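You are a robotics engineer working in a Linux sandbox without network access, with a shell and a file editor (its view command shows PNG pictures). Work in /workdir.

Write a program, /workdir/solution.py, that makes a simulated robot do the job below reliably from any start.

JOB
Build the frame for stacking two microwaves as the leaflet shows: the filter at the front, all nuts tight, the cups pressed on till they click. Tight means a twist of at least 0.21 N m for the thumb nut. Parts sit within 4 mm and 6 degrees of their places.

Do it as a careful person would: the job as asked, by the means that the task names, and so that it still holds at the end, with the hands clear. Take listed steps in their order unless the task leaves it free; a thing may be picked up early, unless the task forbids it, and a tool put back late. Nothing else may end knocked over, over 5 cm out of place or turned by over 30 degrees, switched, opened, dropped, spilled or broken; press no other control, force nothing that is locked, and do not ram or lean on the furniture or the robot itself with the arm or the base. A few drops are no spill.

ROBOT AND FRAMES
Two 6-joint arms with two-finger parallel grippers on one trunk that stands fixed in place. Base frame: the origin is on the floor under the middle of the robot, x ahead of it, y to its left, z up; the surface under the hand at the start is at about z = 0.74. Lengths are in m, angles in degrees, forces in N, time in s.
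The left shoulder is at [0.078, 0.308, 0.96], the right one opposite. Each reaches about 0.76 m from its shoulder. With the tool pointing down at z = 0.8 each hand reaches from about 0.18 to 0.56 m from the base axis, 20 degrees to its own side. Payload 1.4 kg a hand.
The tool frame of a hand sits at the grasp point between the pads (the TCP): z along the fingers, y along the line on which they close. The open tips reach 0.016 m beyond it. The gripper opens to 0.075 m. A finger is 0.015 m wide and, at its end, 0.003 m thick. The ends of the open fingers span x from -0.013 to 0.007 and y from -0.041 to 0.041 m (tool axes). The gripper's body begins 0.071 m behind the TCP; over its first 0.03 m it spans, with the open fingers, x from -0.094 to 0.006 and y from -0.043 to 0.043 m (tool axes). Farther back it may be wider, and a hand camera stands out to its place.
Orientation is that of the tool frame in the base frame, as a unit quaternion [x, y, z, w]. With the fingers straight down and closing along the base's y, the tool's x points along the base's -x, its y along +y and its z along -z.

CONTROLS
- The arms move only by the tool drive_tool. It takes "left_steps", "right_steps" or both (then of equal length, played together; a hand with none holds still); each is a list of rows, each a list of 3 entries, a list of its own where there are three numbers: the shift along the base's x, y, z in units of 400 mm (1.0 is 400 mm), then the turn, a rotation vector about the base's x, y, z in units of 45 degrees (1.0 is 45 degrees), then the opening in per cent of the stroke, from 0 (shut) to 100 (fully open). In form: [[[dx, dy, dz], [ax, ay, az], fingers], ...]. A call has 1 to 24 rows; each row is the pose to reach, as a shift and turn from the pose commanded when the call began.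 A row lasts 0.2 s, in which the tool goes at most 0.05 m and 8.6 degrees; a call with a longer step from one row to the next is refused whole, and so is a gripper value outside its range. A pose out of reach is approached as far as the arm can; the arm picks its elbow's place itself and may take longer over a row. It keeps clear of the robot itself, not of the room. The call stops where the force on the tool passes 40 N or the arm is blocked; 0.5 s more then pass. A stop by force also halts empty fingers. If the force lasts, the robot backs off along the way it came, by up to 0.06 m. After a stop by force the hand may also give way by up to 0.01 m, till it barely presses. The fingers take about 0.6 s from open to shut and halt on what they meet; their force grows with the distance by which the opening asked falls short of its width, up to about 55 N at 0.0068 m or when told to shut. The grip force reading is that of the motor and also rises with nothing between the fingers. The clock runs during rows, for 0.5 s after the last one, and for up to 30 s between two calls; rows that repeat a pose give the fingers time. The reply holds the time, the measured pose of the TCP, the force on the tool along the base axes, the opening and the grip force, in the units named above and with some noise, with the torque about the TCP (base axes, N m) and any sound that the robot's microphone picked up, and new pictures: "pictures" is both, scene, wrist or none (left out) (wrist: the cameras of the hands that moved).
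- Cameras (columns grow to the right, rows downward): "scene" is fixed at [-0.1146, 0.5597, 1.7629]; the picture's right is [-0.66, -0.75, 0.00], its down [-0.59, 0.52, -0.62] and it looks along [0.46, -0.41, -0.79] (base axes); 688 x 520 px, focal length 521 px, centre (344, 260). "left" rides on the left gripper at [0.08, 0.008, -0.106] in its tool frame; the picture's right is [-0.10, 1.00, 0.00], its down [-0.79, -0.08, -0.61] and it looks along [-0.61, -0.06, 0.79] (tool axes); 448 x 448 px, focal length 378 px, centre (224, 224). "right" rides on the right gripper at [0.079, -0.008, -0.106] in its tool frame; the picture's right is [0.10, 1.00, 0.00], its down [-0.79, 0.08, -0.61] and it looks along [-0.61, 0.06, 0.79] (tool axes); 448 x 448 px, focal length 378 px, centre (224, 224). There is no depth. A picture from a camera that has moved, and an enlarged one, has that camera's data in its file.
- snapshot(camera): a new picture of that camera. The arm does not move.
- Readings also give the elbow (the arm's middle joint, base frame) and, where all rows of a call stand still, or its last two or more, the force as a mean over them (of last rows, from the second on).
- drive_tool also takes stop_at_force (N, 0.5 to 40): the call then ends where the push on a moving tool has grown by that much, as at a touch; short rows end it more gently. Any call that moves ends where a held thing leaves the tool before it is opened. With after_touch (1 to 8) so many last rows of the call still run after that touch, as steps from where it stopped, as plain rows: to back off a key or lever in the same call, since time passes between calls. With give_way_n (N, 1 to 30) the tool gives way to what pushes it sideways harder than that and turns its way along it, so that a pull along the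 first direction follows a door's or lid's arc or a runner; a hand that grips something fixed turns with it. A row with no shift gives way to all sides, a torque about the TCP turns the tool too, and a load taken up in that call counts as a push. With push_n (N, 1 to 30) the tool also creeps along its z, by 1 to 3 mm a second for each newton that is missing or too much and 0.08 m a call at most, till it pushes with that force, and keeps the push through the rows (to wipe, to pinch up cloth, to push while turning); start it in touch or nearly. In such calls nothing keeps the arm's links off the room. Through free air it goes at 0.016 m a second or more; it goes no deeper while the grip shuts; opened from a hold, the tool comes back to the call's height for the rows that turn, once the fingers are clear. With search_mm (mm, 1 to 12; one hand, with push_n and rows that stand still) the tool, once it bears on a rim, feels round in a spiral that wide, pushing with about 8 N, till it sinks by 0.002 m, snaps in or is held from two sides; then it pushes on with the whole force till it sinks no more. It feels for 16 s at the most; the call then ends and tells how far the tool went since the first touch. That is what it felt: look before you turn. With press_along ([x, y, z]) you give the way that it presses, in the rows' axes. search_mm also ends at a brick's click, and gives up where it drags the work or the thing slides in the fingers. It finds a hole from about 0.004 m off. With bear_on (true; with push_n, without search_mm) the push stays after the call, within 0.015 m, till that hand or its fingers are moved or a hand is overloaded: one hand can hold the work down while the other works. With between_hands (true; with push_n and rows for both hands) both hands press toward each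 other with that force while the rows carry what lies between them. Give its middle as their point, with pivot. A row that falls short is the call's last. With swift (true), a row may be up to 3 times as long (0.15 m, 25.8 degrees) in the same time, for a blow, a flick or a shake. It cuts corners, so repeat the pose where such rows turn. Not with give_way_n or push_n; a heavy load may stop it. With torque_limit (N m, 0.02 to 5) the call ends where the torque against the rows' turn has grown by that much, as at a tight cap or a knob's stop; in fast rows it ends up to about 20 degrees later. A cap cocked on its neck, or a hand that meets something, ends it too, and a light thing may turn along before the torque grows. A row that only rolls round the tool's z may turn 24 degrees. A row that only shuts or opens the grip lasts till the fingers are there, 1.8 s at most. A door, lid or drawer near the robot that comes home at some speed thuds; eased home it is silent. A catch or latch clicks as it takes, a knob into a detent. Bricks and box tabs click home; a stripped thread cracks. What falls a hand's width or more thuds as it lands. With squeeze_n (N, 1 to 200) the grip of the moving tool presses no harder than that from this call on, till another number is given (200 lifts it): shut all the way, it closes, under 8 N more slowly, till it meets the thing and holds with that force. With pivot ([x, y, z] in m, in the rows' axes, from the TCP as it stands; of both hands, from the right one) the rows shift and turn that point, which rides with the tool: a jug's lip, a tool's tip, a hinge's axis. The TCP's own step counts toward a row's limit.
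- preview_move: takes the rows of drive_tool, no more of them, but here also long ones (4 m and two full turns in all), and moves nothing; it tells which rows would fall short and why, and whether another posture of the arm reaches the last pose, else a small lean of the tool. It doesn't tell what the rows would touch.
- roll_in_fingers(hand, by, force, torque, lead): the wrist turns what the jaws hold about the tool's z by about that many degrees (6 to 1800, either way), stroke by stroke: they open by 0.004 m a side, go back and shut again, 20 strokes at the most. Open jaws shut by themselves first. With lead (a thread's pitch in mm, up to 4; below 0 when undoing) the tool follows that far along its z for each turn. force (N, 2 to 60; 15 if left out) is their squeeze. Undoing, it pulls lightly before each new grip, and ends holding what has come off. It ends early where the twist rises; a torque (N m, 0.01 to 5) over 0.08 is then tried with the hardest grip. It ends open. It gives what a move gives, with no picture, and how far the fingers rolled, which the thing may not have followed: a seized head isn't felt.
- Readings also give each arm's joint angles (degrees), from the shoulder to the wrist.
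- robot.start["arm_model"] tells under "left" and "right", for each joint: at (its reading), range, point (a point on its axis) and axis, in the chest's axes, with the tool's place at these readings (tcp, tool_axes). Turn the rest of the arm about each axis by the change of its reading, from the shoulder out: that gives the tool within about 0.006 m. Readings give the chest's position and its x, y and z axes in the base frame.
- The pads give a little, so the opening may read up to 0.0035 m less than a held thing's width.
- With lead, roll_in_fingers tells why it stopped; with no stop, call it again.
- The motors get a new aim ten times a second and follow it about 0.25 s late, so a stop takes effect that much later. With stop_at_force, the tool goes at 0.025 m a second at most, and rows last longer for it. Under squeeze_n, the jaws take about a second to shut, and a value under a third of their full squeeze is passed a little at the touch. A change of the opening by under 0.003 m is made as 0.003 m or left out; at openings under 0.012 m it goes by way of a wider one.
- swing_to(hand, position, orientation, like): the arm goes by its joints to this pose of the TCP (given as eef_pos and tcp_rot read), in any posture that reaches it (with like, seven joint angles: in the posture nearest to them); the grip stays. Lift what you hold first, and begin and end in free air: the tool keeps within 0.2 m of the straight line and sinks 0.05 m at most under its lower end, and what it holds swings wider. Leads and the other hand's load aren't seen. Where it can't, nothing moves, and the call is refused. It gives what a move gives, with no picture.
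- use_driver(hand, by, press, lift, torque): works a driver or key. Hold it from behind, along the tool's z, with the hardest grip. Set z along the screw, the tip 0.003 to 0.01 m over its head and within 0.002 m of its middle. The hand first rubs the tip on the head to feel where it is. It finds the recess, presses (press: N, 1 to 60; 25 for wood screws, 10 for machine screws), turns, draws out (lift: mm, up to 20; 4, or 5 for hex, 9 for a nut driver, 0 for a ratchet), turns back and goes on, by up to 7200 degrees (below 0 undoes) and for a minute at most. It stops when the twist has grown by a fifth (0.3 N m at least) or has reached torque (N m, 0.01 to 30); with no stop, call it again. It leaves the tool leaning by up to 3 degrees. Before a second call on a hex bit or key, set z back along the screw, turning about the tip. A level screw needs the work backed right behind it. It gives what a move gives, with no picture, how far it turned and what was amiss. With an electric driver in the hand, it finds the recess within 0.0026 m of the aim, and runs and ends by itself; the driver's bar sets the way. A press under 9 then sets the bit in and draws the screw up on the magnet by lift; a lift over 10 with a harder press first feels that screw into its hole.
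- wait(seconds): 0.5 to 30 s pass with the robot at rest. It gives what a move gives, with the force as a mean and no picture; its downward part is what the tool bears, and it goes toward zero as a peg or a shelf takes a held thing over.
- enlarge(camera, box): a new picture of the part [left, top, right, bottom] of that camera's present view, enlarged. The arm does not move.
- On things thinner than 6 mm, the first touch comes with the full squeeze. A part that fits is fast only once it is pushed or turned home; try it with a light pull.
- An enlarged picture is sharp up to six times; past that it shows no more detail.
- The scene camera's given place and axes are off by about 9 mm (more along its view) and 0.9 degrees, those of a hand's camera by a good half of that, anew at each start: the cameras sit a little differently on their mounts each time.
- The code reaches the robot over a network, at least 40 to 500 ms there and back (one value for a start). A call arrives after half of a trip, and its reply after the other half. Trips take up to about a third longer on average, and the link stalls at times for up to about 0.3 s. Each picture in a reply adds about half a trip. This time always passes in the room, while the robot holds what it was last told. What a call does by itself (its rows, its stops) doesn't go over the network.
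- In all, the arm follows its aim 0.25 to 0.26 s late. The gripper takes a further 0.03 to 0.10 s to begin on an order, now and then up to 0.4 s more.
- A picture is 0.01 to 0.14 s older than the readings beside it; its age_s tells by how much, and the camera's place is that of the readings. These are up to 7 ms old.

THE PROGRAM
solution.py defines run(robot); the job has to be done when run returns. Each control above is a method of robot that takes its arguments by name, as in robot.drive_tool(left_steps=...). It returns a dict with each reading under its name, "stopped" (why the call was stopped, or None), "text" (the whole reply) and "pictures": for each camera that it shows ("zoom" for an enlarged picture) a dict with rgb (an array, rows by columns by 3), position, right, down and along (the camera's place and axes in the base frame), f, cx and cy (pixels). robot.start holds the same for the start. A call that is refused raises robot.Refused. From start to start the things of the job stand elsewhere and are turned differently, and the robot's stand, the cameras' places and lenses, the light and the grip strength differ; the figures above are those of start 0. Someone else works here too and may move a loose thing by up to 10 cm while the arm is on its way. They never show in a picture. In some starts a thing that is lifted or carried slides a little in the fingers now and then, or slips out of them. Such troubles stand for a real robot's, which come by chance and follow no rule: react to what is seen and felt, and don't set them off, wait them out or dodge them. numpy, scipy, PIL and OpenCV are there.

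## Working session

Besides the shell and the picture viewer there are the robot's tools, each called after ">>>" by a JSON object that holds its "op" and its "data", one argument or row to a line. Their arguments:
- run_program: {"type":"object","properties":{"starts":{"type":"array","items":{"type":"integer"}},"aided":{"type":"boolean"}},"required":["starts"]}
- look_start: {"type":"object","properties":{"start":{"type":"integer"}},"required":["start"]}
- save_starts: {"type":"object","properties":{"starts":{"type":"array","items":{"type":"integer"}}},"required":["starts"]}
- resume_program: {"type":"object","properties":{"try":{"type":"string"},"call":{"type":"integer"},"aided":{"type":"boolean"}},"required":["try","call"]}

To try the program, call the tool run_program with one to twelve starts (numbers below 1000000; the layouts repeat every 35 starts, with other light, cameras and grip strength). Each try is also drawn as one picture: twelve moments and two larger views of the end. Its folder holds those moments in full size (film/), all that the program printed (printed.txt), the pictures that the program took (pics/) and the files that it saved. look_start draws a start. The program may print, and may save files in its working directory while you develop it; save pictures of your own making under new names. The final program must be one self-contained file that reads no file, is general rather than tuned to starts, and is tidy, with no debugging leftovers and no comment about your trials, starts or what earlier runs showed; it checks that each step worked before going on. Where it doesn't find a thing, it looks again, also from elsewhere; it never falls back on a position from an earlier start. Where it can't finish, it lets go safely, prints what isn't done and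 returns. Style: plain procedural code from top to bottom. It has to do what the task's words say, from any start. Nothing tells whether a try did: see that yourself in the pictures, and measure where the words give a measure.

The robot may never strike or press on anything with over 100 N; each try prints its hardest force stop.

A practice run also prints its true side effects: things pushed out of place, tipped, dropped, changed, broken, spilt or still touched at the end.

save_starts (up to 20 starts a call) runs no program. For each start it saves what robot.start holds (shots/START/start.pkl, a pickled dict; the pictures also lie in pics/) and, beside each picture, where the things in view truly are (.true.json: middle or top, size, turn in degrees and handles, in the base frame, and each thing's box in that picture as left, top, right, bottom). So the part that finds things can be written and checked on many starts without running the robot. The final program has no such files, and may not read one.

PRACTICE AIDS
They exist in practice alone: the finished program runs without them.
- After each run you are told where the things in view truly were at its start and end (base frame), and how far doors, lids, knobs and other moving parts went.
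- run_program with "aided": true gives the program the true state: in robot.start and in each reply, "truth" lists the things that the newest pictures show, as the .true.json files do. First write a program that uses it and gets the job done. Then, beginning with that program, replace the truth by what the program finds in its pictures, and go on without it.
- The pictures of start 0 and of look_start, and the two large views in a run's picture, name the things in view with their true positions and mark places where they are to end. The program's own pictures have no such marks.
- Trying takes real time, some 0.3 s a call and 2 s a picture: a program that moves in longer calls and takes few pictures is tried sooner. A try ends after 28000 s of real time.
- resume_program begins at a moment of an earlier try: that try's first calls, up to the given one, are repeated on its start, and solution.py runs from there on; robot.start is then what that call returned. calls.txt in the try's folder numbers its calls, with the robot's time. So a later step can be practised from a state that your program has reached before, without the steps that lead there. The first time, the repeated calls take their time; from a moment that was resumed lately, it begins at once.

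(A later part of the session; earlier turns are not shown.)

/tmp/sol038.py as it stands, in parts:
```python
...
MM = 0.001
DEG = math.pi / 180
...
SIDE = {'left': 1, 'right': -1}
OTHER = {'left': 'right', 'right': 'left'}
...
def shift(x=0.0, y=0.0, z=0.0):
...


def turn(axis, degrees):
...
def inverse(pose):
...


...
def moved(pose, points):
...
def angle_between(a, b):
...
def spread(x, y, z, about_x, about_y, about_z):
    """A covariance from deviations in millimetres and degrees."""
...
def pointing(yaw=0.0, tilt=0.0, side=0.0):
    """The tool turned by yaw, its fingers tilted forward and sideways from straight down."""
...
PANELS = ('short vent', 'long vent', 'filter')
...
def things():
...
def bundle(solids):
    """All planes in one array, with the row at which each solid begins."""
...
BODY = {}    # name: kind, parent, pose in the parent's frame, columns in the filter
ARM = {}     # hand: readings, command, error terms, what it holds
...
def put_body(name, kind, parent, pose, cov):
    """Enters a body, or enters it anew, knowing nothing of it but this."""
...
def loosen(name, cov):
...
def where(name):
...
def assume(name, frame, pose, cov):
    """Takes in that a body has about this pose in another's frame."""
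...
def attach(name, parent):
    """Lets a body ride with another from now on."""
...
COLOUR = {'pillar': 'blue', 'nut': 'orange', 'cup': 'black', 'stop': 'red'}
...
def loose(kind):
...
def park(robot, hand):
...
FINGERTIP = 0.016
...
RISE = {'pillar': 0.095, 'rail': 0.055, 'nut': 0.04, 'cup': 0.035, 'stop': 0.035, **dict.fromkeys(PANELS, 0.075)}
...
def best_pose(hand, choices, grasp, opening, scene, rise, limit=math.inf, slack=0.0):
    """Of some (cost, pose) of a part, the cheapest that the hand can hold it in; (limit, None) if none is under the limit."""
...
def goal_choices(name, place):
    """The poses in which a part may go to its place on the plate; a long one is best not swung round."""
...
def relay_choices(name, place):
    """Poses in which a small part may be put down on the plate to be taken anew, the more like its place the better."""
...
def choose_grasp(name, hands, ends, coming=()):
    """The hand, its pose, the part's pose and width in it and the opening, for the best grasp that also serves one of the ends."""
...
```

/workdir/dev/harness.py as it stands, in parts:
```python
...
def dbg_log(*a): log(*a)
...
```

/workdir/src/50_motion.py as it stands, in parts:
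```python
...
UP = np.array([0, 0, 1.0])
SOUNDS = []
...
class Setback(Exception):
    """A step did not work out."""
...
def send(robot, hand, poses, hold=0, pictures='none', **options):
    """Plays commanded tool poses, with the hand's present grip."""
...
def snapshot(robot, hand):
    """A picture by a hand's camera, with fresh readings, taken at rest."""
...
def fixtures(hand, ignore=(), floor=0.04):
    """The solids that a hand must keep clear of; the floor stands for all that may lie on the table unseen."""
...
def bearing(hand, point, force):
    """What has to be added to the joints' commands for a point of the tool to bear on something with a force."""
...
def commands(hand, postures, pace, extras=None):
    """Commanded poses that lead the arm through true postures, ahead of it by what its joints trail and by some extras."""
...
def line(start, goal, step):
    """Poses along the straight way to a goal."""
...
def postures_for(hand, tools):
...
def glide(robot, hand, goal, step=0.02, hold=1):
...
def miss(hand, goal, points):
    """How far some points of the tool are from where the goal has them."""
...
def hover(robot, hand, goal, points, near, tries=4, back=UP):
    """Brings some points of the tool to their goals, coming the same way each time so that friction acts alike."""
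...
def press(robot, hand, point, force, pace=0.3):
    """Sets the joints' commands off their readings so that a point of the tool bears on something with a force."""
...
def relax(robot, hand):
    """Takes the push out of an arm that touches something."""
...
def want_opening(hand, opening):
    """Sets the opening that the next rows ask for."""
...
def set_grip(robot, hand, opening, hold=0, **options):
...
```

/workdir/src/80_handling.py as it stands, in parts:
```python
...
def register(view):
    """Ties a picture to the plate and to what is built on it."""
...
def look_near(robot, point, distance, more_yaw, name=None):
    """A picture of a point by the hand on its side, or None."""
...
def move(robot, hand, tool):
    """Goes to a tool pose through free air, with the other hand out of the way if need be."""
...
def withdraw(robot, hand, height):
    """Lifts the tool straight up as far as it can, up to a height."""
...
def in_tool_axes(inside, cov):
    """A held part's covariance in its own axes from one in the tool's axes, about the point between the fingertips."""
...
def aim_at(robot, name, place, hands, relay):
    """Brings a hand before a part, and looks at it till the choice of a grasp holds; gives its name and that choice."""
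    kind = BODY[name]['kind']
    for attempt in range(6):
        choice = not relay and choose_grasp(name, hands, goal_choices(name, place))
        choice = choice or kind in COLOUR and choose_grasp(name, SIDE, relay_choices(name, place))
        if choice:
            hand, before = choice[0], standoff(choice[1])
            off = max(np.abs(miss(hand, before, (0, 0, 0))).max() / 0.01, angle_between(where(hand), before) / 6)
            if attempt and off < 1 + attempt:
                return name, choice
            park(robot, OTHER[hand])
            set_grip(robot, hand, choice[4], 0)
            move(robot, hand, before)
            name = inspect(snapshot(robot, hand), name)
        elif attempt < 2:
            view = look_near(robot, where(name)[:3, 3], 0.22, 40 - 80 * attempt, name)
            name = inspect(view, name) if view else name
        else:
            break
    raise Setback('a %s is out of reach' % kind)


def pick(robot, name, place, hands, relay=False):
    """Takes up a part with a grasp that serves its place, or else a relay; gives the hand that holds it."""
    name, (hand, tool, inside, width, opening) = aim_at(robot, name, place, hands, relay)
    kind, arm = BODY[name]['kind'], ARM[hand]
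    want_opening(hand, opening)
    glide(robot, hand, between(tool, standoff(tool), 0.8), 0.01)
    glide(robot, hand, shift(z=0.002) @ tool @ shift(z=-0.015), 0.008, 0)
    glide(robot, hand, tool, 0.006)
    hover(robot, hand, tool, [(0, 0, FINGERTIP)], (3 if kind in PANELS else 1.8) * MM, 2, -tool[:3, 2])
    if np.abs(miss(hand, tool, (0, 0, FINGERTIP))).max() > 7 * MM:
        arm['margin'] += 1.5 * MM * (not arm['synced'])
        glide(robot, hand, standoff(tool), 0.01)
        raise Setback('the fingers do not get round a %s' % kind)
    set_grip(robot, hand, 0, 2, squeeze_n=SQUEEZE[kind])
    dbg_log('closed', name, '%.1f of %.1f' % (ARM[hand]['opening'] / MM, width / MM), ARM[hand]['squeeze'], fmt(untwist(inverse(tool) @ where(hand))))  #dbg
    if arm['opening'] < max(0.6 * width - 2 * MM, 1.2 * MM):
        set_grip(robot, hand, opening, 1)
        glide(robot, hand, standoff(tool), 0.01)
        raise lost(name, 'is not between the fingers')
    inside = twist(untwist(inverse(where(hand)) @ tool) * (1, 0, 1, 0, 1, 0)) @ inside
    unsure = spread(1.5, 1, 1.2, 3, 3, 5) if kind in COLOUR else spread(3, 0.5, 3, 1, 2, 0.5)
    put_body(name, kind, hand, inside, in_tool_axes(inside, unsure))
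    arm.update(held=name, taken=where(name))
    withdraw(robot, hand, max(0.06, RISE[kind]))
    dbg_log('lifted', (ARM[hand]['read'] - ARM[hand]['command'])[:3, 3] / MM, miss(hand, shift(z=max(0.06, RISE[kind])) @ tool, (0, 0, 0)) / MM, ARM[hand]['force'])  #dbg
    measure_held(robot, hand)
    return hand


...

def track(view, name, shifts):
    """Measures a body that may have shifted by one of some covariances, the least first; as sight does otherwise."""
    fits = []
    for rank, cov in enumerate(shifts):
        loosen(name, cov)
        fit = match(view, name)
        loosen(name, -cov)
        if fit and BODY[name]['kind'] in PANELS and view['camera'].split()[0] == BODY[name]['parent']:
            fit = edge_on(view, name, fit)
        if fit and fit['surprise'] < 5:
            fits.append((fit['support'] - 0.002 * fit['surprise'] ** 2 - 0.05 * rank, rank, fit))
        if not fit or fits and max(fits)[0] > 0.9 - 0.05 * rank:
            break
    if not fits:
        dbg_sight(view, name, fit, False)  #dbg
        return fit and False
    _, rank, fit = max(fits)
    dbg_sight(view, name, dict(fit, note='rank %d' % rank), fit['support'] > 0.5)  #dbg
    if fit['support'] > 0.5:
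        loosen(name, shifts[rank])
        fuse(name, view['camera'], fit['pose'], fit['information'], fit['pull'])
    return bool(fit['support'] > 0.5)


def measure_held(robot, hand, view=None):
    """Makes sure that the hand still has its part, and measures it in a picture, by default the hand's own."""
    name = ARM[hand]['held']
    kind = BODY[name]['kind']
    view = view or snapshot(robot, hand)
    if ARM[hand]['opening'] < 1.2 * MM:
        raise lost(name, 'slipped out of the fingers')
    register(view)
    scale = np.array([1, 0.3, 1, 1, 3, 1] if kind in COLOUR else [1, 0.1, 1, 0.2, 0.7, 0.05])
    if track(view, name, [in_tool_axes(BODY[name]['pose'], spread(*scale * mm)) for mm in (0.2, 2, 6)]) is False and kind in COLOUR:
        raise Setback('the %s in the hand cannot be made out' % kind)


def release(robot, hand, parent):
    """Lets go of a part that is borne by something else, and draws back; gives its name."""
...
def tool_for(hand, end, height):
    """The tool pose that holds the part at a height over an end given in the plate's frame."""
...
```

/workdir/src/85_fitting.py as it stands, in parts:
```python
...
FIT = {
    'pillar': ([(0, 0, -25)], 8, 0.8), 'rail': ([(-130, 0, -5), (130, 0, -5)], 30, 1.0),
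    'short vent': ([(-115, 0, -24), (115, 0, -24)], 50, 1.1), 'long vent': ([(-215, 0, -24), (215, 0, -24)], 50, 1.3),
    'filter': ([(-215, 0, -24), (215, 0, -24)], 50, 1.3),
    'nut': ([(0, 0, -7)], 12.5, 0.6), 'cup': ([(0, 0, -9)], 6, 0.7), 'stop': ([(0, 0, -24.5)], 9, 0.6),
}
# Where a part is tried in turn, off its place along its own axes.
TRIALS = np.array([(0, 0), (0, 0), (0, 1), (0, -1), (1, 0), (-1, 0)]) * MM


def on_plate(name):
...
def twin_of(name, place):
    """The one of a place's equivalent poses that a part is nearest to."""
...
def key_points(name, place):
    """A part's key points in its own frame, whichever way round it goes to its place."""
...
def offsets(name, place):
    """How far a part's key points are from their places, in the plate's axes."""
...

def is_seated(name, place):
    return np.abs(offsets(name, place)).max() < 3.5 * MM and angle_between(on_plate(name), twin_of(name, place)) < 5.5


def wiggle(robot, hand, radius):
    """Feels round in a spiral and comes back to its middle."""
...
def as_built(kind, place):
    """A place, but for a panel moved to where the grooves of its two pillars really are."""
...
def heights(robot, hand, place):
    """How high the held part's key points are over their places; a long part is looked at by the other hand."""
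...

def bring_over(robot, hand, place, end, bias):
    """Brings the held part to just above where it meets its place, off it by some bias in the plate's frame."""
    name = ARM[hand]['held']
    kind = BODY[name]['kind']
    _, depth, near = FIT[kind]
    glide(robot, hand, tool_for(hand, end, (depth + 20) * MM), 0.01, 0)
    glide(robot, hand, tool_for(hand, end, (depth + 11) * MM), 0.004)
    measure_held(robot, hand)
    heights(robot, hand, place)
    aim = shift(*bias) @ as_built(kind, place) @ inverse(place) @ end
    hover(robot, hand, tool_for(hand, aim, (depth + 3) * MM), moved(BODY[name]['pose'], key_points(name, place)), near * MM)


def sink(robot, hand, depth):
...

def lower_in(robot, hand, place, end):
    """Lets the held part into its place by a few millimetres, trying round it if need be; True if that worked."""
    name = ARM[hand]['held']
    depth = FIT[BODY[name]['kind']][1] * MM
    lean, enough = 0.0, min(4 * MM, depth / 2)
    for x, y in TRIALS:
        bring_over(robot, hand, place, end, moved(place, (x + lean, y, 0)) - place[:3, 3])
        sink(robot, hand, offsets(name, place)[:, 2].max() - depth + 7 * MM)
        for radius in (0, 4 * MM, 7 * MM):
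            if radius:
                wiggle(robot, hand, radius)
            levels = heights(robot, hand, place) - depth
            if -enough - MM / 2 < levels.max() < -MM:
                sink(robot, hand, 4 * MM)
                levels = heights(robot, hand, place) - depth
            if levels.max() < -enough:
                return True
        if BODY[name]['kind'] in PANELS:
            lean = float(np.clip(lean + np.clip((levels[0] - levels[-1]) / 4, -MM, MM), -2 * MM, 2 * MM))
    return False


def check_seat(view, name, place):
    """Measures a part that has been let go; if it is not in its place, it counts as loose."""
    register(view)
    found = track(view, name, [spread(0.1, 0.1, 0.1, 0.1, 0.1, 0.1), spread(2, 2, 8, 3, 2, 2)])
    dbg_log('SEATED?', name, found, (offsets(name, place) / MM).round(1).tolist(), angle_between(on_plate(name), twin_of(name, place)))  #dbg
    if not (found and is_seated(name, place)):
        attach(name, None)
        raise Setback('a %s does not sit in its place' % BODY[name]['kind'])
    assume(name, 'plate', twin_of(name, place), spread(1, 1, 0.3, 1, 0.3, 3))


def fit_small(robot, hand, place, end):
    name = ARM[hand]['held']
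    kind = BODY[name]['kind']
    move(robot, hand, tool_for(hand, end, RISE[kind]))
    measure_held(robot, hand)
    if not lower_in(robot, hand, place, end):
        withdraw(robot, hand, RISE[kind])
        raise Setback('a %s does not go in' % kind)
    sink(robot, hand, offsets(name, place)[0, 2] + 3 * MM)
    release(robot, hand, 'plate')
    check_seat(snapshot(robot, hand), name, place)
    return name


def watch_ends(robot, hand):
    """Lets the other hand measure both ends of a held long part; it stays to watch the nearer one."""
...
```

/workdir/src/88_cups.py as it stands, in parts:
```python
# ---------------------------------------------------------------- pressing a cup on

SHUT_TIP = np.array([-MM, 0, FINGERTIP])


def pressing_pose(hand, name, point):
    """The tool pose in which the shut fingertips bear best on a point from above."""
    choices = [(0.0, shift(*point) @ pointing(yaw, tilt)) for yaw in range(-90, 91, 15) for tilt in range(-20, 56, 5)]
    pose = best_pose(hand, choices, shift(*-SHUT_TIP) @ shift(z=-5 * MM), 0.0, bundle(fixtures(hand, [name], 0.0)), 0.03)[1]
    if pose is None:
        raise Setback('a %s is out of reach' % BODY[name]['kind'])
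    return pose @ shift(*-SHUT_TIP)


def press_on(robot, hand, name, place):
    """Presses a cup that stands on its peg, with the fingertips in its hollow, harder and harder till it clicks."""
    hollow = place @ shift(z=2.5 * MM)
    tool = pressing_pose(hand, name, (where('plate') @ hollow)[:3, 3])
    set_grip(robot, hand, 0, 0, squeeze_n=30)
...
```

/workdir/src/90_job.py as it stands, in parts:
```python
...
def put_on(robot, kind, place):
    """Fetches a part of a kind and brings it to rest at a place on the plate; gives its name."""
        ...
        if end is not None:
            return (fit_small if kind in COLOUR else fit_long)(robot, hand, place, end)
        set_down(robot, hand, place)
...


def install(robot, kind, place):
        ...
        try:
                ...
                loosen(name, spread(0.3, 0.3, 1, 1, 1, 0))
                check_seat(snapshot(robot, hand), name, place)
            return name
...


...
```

View /workdir/m.png

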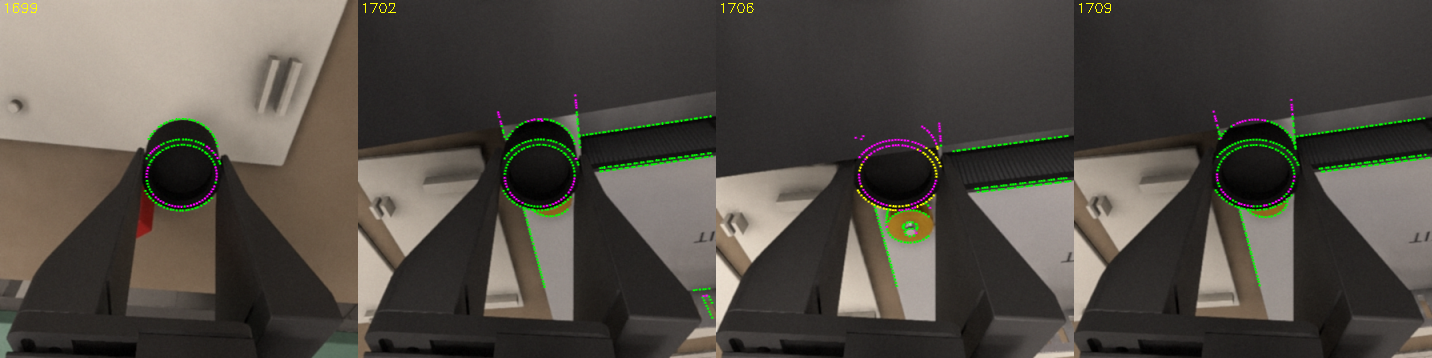

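```bash
cd /workdir; cat > dev/ed.py <<'EOF'
def sub(path, old, new):
    path = '/workdir/src/' + path if '/' not in path else path
    s = open(path).read(); assert s.count(old) == 1, (path, old, s.count(old)); open(path, 'w').write(s.replace(old, new))
def swap(path, name, new):
    """Replaces a whole top-level function."""
    import re
    path = '/workdir/src/' + path; s = open(path).read()
    m = re.search(r'^def %s\(.*?(?=^\S|\Z)' % name, s[:], re.S | re.M)
    a = s.index('def %s(' % name); m = re.search(r'\n\n\n(?=\S)|\n*\Z', s[a:])
    open(path, 'w').write(s[:a] + new.strip('\n') + s[a + m.start():] if new else s[:a] + s[a + m.end():])
EOF
python3 - <<'EOF'
exec(open('/workdir/dev/ed.py').read())
f = '85_fitting.py'
sub(f, '''# Where a part is tried in turn, off its place along its own axes.
TRIALS = np.array([(0, 0), (0, 0), (0, 1), (0, -1), (1, 0), (-1, 0)]) * MM
''', '''SPIRAL = np.linspace(0.1, 1, 21)
''')
swap(f, 'is_seated', '''
def is_seated(name, place):
    askew = 15 if BODY[name]['kind'] == 'nut' else 5.5
    return np.abs(offsets(name, place)).max() < 3.5 * MM and angle_between(on_plate(name), twin_of(name, place)) < askew
''')
swap(f, 'wiggle', '''
def rub(robot, hand, middle, point, radius, force):
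    """Feels round a tool pose in a spiral and back to it, while a point of the tool bears down with a force."""
    tools = [middle @ np.eye(4) for _ in SPIRAL]
    tools = [shift(radius * t * math.cos(18 * t), radius * t * math.sin(18 * t)) @ middle for t in SPIRAL] + [middle]
    forces = [(-0.4 * math.sin(18 * t), 0.4 * math.cos(18 * t), -1) for t in SPIRAL] + [-UP]
    extras = [bearing(hand, point, force * np.array(way)) for way in forces]
    send(robot, hand, commands(hand, postures_for(hand, tools), 1.0, extras), 1)


def sway(robot, hand, low, high):
    """Pushes a panel into the groove that has taken its lower end, and feels sideways for the other groove."""
    x, y, _ = low - high
    pivot = shift(*low) @ turn(2, math.atan2(y, x) / DEG)
    tools = [pivot @ shift(2 * MM * min(1, 3 * t)) @ turn(2, 1.1 * t * math.sin(5 * math.pi * t)) @ turn(1, -0.6 * t)
             @ inverse(pivot) @ where(hand) for t in SPIRAL]
    extras = [bearing(hand, (0, 0, 0), 1.5 * min(1, 3 * t) * pivot[:3, 0]) for t in SPIRAL]
    send(robot, hand, commands(hand, postures_for(hand, tools), 1.0, extras), 1)
''')
sub(f, "    tools = [middle @ np.eye(4) for _ in SPIRAL]\n", "")
swap(f, 'bring_over', '''
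def held_points(hand, place):
    """The held part's key points in the tool's frame."""
    name = ARM[hand]['held']
    return moved(BODY[name]['pose'], key_points(name, place))


def bring_over(robot, hand, place, end):
    """Brings the held part to just above where it meets its place; gives the end that it is aimed at."""
    kind = BODY[ARM[hand]['held']]['kind']
    _, depth, near = FIT[kind]
    send(robot, hand, commands(hand, postures_for(hand, line(where(hand), tool_for(hand, end, (depth + 20) * MM), 0.01) + [
        tool_for(hand, end, (depth + height) * MM) for height in (17, 14, 11)]), 1.0), 1)
    measure_held(robot, hand)
    heights(robot, hand, place)
    aim = as_built(kind, place) @ inverse(place) @ end
    hover(robot, hand, tool_for(hand, aim, (depth + 3) * MM), held_points(hand, place), near * MM)
    return aim
''')
swap(f, 'lower_in', '''
def lower_in(robot, hand, place, end):
    """Lets the held part into its place by a few millimetres, feeling for it if need be; True if that worked."""
    name = ARM[hand]['held']
    kind = BODY[name]['kind']
    depth = FIT[kind][1] * MM
    enough = min(4 * MM, depth / 2)
    for _ in range(3):
        aim = bring_over(robot, hand, place, end)
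        sink(robot, hand, offsets(name, place)[:, 2].max() - depth + 6 * MM)
        for radius in (2 * MM, 4 * MM, 0):
            levels = heights(robot, hand, place) - depth
            if -enough - MM / 2 < levels.max() < -1.5 * MM:
                sink(robot, hand, 4 * MM)
                levels = heights(robot, hand, place) - depth
            if levels.max() < -enough:
                return True
            points = held_points(hand, place)
            if radius and kind in PANELS and np.ptp(levels) > 3 * MM:
                sway(robot, hand, *moved(where(hand), points[np.argsort(levels)]))
            elif radius:
                rub(robot, hand, tool_for(hand, aim, depth), points.mean(axis=0), radius, 1.0 if kind in PANELS else 2.5)
    return False


def settle(robot, hand, place, end):
    """Takes a part that has found its way in down to its seat."""
    for radius in (1 * MM, 2 * MM, 3 * MM):
        if heights(robot, hand, place).max() < 2.5 * MM:
            break
        rub(robot, hand, tool_for(hand, end, 0), held_points(hand, place).mean(axis=0), radius, 2.5)
''')
swap(f, 'check_seat', '''
def check_seat(view, name, place):
    """Measures a part that has been let go; True if it is in its place."""
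    register(view)
    found = track(view, name, [spread(0.1, 0.1, 0.1, 0.1, 0.1, 0.1), spread(2, 2, 8, 3, 2, 2)])
    dbg_log('SEATED?', name, found, (offsets(name, place) / MM).round(1).tolist(), angle_between(on_plate(name), twin_of(name, place)))  #dbg
    return found and is_seated(name, place)


def accept(name, place, seated):
    """Counts a part as built in if it is seated, and else as loose."""
    if not seated:
        attach(name, None)
        raise Setback('a %s does not sit in its place' % BODY[name]['kind'])
    assume(name, 'plate', twin_of(name, place), spread(1, 1, 0.3, 1, 0.3, 3))
''')
sub(f, '''    sink(robot, hand, offsets(name, place)[0, 2] + 3 * MM)
    release(robot, hand, 'plate')
    check_seat(snapshot(robot, hand), name, place)
''', '''    sink(robot, hand, offsets(name, place)[0, 2] + 3 * MM)
    settle(robot, hand, place, end)
    release(robot, hand, 'plate')
    accept(name, place, check_seat(snapshot(robot, hand), name, place))
''')
swap(f, 'fit_long', '''
def tamp(robot, name, place):
    """Presses down the higher end of a panel that is stuck aslant in its grooves; True if it is then seated."""
    end = key_points(name, place)[np.argmax(offsets(name, place)[:, 2])]
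    spot = end * (0.75, 0, -np.sign(end[2] * where(name)[2, 2]) * np.sign(end[2]) * 0) + (0, 0, 0.024 * np.sign(where(name)[2, 2]))
    hand = 'left' if moved(where(name), spot)[1] > 0 else 'right'
    park(robot, OTHER[hand])
    tool = touch(robot, hand, name, spot)
    for force in (3, 5, 5, 7, 7, 9):
        press(robot, hand, SHUT_TIP, -force * UP)
        if moved(inverse(where('plate')) @ where(hand), SHUT_TIP)[2] < 0.054:
            break
    relax(robot, hand)
    withdraw(robot, hand, 0.06)
    put_body(name, BODY[name]['kind'], 'plate', twin_of(name, place), spread(1.2, 0.7, 1, 0.7, 0.2, 0.2))
    view = look_near(robot, moved(where(name), spot), 0.25, 0, name)
    return view and check_seat(view, name, place)


def fit_long(robot, hand, place, end):
    name = ARM[hand]['held']
    kind = BODY[name]['kind']
    depth = FIT[kind][1] * MM
    move(robot, hand, tool_for(hand, end, RISE[kind]))
    measure_held(robot, hand)
    watch_ends(robot, hand)
    if not lower_in(robot, hand, place, end):
        withdraw(robot, hand, RISE[kind] - depth)
        raise Setback('a %s does not go in' % kind)
    lean = math.acos(min(1.0, abs(end[2, 2])))
    height = max(0.0, depth - 6 * MM - 1.5 * MM / max(lean, 1e-3))
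    glide(robot, hand, tool_for(hand, end, height - 3 * MM), 0.004)
    if not height:
        settle(robot, hand, place, end)
    release(robot, hand, 'plate')
    put_body(name, kind, 'plate', twin_of(name, place), spread(1.2, 0.7, 1, 0.7, 0.2, 0.2))
    for pillar in things():
        if BODY[pillar]['kind'] == 'pillar':
            loosen(pillar, spread(0.4, 0.4, 0, 0, 0, 1))
    seated = check_seat(snapshot(robot, OTHER[hand]), name, place)
    for _ in range(2):
        if not seated and kind in PANELS and (np.abs(offsets(name, place)) < (0.005, 0.005, 0.045)).all():
            seated = tamp(robot, name, place)
    accept(name, place, seated)
    return name
''')
sub(f, '''    spot = end * (0.75, 0, -np.sign(end[2] * where(name)[2, 2]) * np.sign(end[2]) * 0) + (0, 0, 0.024 * np.sign(where(name)[2, 2]))
''', '''    spot = end * (0.75, 0, -1)
''')
sub(f, "    tool = touch(robot, hand, name, spot)\n", "    touch(robot, hand, name, spot)\n")
sub(f, '''def tamp(robot''', '''def pressing_pose(hand, name, spot):
    """The tool pose in which the shut fingertips bear best from above on a spot of a part."""
    point = shift(*moved(where(name), spot))
    choices = [(0.0, point @ pointing(yaw, tilt)) for yaw in range(-90, 91, 15) for tilt in range(-20, 56, 5)]
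    pose = best_pose(hand, choices, shift(*-SHUT_TIP) @ shift(z=-5 * MM), 0.0, bundle(fixtures(hand, [name], 0.0)), 0.03)[1]
    if pose is None:
        raise Setback('a %s is out of reach' % BODY[name]['kind'])
    return pose @ shift(*-SHUT_TIP)


def touch(robot, hand, name, spot):
    """Sets the shut fingertips down on a spot of a part; gives the tool's pose there."""
    set_grip(robot, hand, 0, squeeze_n=30)
    move(robot, hand, shift(z=0.035) @ pressing_pose(hand, name, spot))
    register(snapshot(robot, hand))
    tool = pressing_pose(hand, name, spot)
    glide(robot, hand, shift(z=0.012) @ tool, 0.006)
    hover(robot, hand, shift(z=0.01) @ tool, [SHUT_TIP], 2 * MM, 3)
    sink(robot, hand, miss(hand, tool, SHUT_TIP)[2] + 4 * MM)
    return tool


def tamp(robot''')
sub(f, "SPIRAL = np.linspace(0.1, 1, 21)\n", "SPIRAL = np.linspace(0.1, 1, 21)\nSHUT_TIP = np.array([-MM, 0, FINGERTIP])\n")
open('/workdir/src/88_cups.py', 'w').write('''# ---------------------------------------------------------------- pressing a cup on

def press_on(robot, hand, name, place):
    """Presses a cup that stands on its peg, with the fingertips in its hollow, harder and harder till it clicks."""
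    tool = touch(robot, hand, name, (0, 0, 1.5 * MM))
    SOUNDS.clear()
    for force in (6, 13, 18, 21, 24, 27, 30, 33):
        reply = press(robot, hand, SHUT_TIP, -force * UP)
        dbg_log('press', force, (miss(hand, tool, SHUT_TIP) / MM).round(1), ARM[hand]['force'])  #dbg
        if SOUNDS or reply['stopped'] or np.abs(miss(hand, tool, SHUT_TIP)).max() > 9 * MM:
            break
    relax(robot, hand)
    withdraw(robot, hand, 0.05)
    if not any(word in sound for sound in SOUNDS for word in ('snap', 'click')):
        raise Setback('a cup does not click')


''')
sub('90_job.py', "check_seat(snapshot(robot, hand), name, place)", "accept(name, place, check_seat(snapshot(robot, hand), name, place))")
h = '80_handling.py'
sub(h, "set_grip(robot, hand, choice[4], 0)", "want_opening(hand, choice[4])")
sub(h, "def track(view, name, shifts):", "def track(view, name, shifts, support=0.5):")
sub(h, "dict(fit, note='rank %d' % rank), fit['support'] > 0.5)", "dict(fit, note='rank %d' % rank), fit['support'] > support)")
sub(h, "    if fit['support'] > 0.5:\n", "    if fit['support'] > support:\n")
sub(h, "return bool(fit['support'] > 0.5)", "return bool(fit['support'] > support)")
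sub(h, '''    if track(view, name, [in_tool_axes(BODY[name]['pose'], spread(*scale * mm)) for mm in (0.2, 2, 6)]) is False and kind in COLOUR:
''', '''    shifts = [in_tool_axes(BODY[name]['pose'], spread(*scale * mm)) for mm in (0.2, 2, 6)]
    if track(view, name, shifts, 0.3 if kind == 'cup' else 0.5) is False and kind in COLOUR:
''')
sub(h, "    if arm['opening'] < max(0.6 * width - 2 * MM, 1.2 * MM):", "    if not max(0.72 * width - 1.5 * MM, 1.2 * MM) < arm['opening'] < width + 5 * MM:")
sub(h, '''        choice = not relay and choose_grasp(name, hands, goal_choices(name, place))
        choice = choice or kind in COLOUR and choose_grasp(name, SIDE, relay_choices(name, place))
''', '''        choice = None
        for ends, able in [(goal_choices, hands)] * (not relay) + [(relay_choices, SIDE)] * (kind in COLOUR):
            for some in ([hand] if hand in able else []), [other for other in able if other != hand]:
                choice = choice or some and choose_grasp(name, some, ends(name, place))
''')
sub(h, '''    kind = BODY[name]['kind']
    for attempt in range(6):
''', '''    kind, hand = BODY[name]['kind'], None
    for attempt in range(6):
''')
EOF
sed -n 100,125p src/80_handling.py
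```

```text
def aim_at(robot, name, place, hands, relay):
    """Brings a hand before a part, and looks at it till the choice of a grasp holds; gives its name and that choice."""
    kind, hand = BODY[name]['kind'], None
    for attempt in range(6):
        choice = None
        for ends, able in [(goal_choices, hands)] * (not relay) + [(relay_choices, SIDE)] * (kind in COLOUR):
            for some in ([hand] if hand in able else []), [other for other in able if other != hand]:
                choice = choice or some and choose_grasp(name, some, ends(name, place))
        if choice:
            hand, before = choice[0], standoff(choice[1])
            off = max(np.abs(miss(hand, before, (0, 0, 0))).max() / 0.01, angle_between(where(hand), before) / 6)
            if attempt and off < 1 + attempt:
                return name, choice
            park(robot, OTHER[hand])
            want_opening(hand, choice[4])
            move(robot, hand, before)
            name = inspect(snapshot(robot, hand), name)
        elif attempt < 2:
            view = look_near(robot, where(name)[:3, 3], 0.22, 40 - 80 * attempt, name)
            name = inspect(view, name) if view else name
        else:
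            break
    raise Setback('a %s is out of reach' % kind)
```

```bash
cd /workdir && wc -l src/*.py && cat dev/build.py && cat dev/harness.py && cat dev/ed.py
```

```text
   159 src/10_geometry.py
   189 src/20_shapes.py
   190 src/30_filter.py
   261 src/40_vision.py
   185 src/45_discover.py
   308 src/50_motion.py
   136 src/60_survey.py
   129 src/70_grasps.py
   245 src/80_handling.py
   286 src/85_fitting.py
    90 src/87_nuts.py
    17 src/88_cups.py
   109 src/90_job.py
  2304 total
import sys, glob, re
parts = sorted(glob.glob('/workdir/src/*.py'))
src = ''.join(open(p).read() for p in parts)
if sys.argv[1] == 'final':
    src = re.sub(r',\n\s+dbg=\(.*\)\)  #dbg\n', ')\n', src)
    src = ''.join(l for l in src.splitlines(True) if not l.rstrip().endswith('#dbg')).rstrip() + '\n'
else:
    src += open('/workdir/dev/harness.py').read()
    for extra in sys.argv[1:]:
        if extra != 'dev': src += '\n' + open('/workdir/dev/' + extra + '.py').read()
open('/workdir/solution.py', 'w').write(src); compile(src, 'solution.py', 'exec'); print(len(src.splitlines()), 'lines')
# ---- development harness
import os, pickle, time, json, copy, traceback
np.set_printoptions(precision=4, suppress=True, linewidth=220)
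DBG = dict(n=0, t=0.0, view=None, views=0, calls=[], t0=time.time(), truth={})
def log(*a):
    with open('log.txt', 'a') as f: print('[%d %.0fs]' % (DBG['n'], DBG['t']), *a, file=f)
def fmt(six): return '(%s | %s)' % (' '.join('%.2f' % v for v in six[:3] / MM), ' '.join('%.2f' % v for v in six[3:] / DEG))
def state():
    n = max(b['columns'].stop for b in BODY.values())
    return copy.deepcopy(dict(BODY=BODY, ARM=ARM, cov=FILTER['cov'][:n, :n][np.triu_indices(n)], used=n, free=FILTER['free'], JOB=globals().get('JOB')))
def restore(s):
    s = copy.deepcopy(s); n = s['used']
    for t, k in ((BODY, 'BODY'), (ARM, 'ARM')): t.clear(); t.update(s[k])
    C = np.zeros((SIZE, SIZE)); C[np.triu_indices(n)] = s['cov']; C = C + C.T - np.diag(np.diag(C))
    FILTER.clear(); FILTER.update(cov=C, free=s['free'])
    if s.get('JOB') is not None and 'JOB' in globals(): JOB.clear(); JOB.update(s['JOB'])
def dbg_call(control, arguments, reply):
    DBG['n'] += 1; DBG['t'] = reply.get('t', DBG['t'])
    tr = reply.get('truth')
    if tr: DBG['truth'] = tr
    if 'left_eef_pos' in reply:
        rec = dict(n=DBG['n'], t=DBG['t'], control=control, args=arguments, text=reply['text'] if reply['stopped'] or control != 'wait' else '',
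                   arms={h: dict(q=a['q'], read=a['read'], command=a['command'], force=a['force'], torque=reply[h + '_wrist_torque'], opening=a['opening'], squeeze=a['squeeze'], held=a['held']) for h, a in ARM.items()})
        with open('calls.pkl', 'ab') as f: pickle.dump(rec, f)
    odd = [l for l in reply['text'].split('\n') if not re_reading(l)]
    if reply.get('stopped') or (odd and control not in ('snapshot', 'enlarge', 'preview_move')): log('  REPLY', control, reply.get('stopped'), odd)
def re_reading(l): return not l.strip() or l.split(':')[0].strip() in ('t', 'chest position', 'chest axes', 'truth') or l.startswith(('left_', 'right_')) or 'joints allow a turn' in l or l.startswith('stops so far')
def dbg_view(view):
    if 'id' not in view:
        view['id'] = '%04d' % DBG['n']; os.makedirs('v', exist_ok=True)
        pickle.dump(dict(state=state(), truth=DBG['truth'], camera=view['camera'], f=view['f'], centre=view['centre'], png=cv2.imencode('.png', view['rgb'])[1]), open('v/%s.pkl' % view['id'], 'wb'))
def dbg_sight(view, name, fit, found):
    dbg_view(view)
    if not fit: return
    d = untwist(inverse(inverse(where(view['camera'])) @ where(name)) @ fit['pose'])
    log('  see', view['id'], view['camera'][:5], name, 'OK ' if found else 'BAD', 'sup %.2f n %d sur %.1f' % (fit['support'], fit['count'], fit['surprise']), fmt(d), fit.get('note', ''))
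    with open('v/%s.fit' % view['id'], 'ab') as f: pickle.dump(dict(name=name, kind=BODY[name]['kind'], found=found, **fit), f)
def checkpoint(robot, tag):
    call(robot, 'wait', seconds=0.5); os.makedirs('ck', exist_ok=True)
    pickle.dump(dict(state=state(), n=DBG['n'], t=DBG['t']), open('ck/%04d_t%d_%s.pkl' % (DBG['n'], round(DBG['t'] * 10), tag.replace(' ', '_')), 'wb')); log('CHECKPOINT', tag, 'real %.0f' % (time.time() - DBG['t0']))
def resumed(robot):
    if robot.start.get('t', 0) < 0.2: return False
    import glob
    for f in sorted(glob.glob('/workdir/runs/*/ck/*.pkl'), reverse=True):
        if '_t%d_' % round(robot.start['t'] * 10) not in f and ('_t' in os.path.basename(f)[4:6] or not f.startswith('/workdir/runs/038')): continue
        c = pickle.load(open(f, 'rb'))
        if abs(c['t'] - robot.start['t']) > 0.3 or any(np.abs(a['read'][:3, 3] - robot.start[h + '_eef_pos']).max() > 0.003 for h, a in c['state']['ARM'].items()): continue
        restore(c['state']); DBG['n'] = c['n']; DBG['t'] = c['t']; take_readings(robot.start)
        log('RESUMED', f, c['t'], robot.start['t']); return True
    raise RuntimeError('no checkpoint')
def truths(name, src=None):
    tr = DBG['truth'] if src is None else src
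    tr = tr['things'] if isinstance(tr, dict) else tr
    return [t for t in tr if t['name'] == name]
def dbg_log(*a): log(*a)
def dbg_hover(hand, goal, off): log('   hover', (off / MM).round(1).tolist(), '%.2f' % angle_between(where(hand), goal))
def dbg_parts():
    log('PARTS', [len(loose(k)) for k in COLOUR], '; '.join('%s %s T%.0f' % (n, (where(n)[:3, 3] / MM).round().astype(int).tolist(), math.degrees(math.acos(min(1, where(n)[2, 2])))) for n in sorted(things())))
DBG['setbacks'] = 0; DBG['max_setbacks'] = 99
def dbg_setback():
    DBG['setbacks'] += 1
    if DBG['setbacks'] > DBG['max_setbacks']: raise RuntimeError('too many setbacks')
JOB = {}
DBG['max_setbacks'] = 16
def sub(path, old, new):
    path = '/workdir/src/' + path if '/' not in path else path
    s = open(path).read(); assert s.count(old) == 1, (path, old, s.count(old)); open(path, 'w').write(s.replace(old, new))
def swap(path, name, new):
    """Replaces a whole top-level function."""
    import re
    path = '/workdir/src/' + path; s = open(path).read()
    m = re.search(r'^def %s\(.*?(?=^\S|\Z)' % name, s[:], re.S | re.M)
    a = s.index('def %s(' % name); m = re.search(r'\n\n\n(?=\S)|\n*\Z', s[a:])
    open(path, 'w').write(s[:a] + new.strip('\n') + s[a + m.start():] if new else s[:a] + s[a + m.end():])
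```

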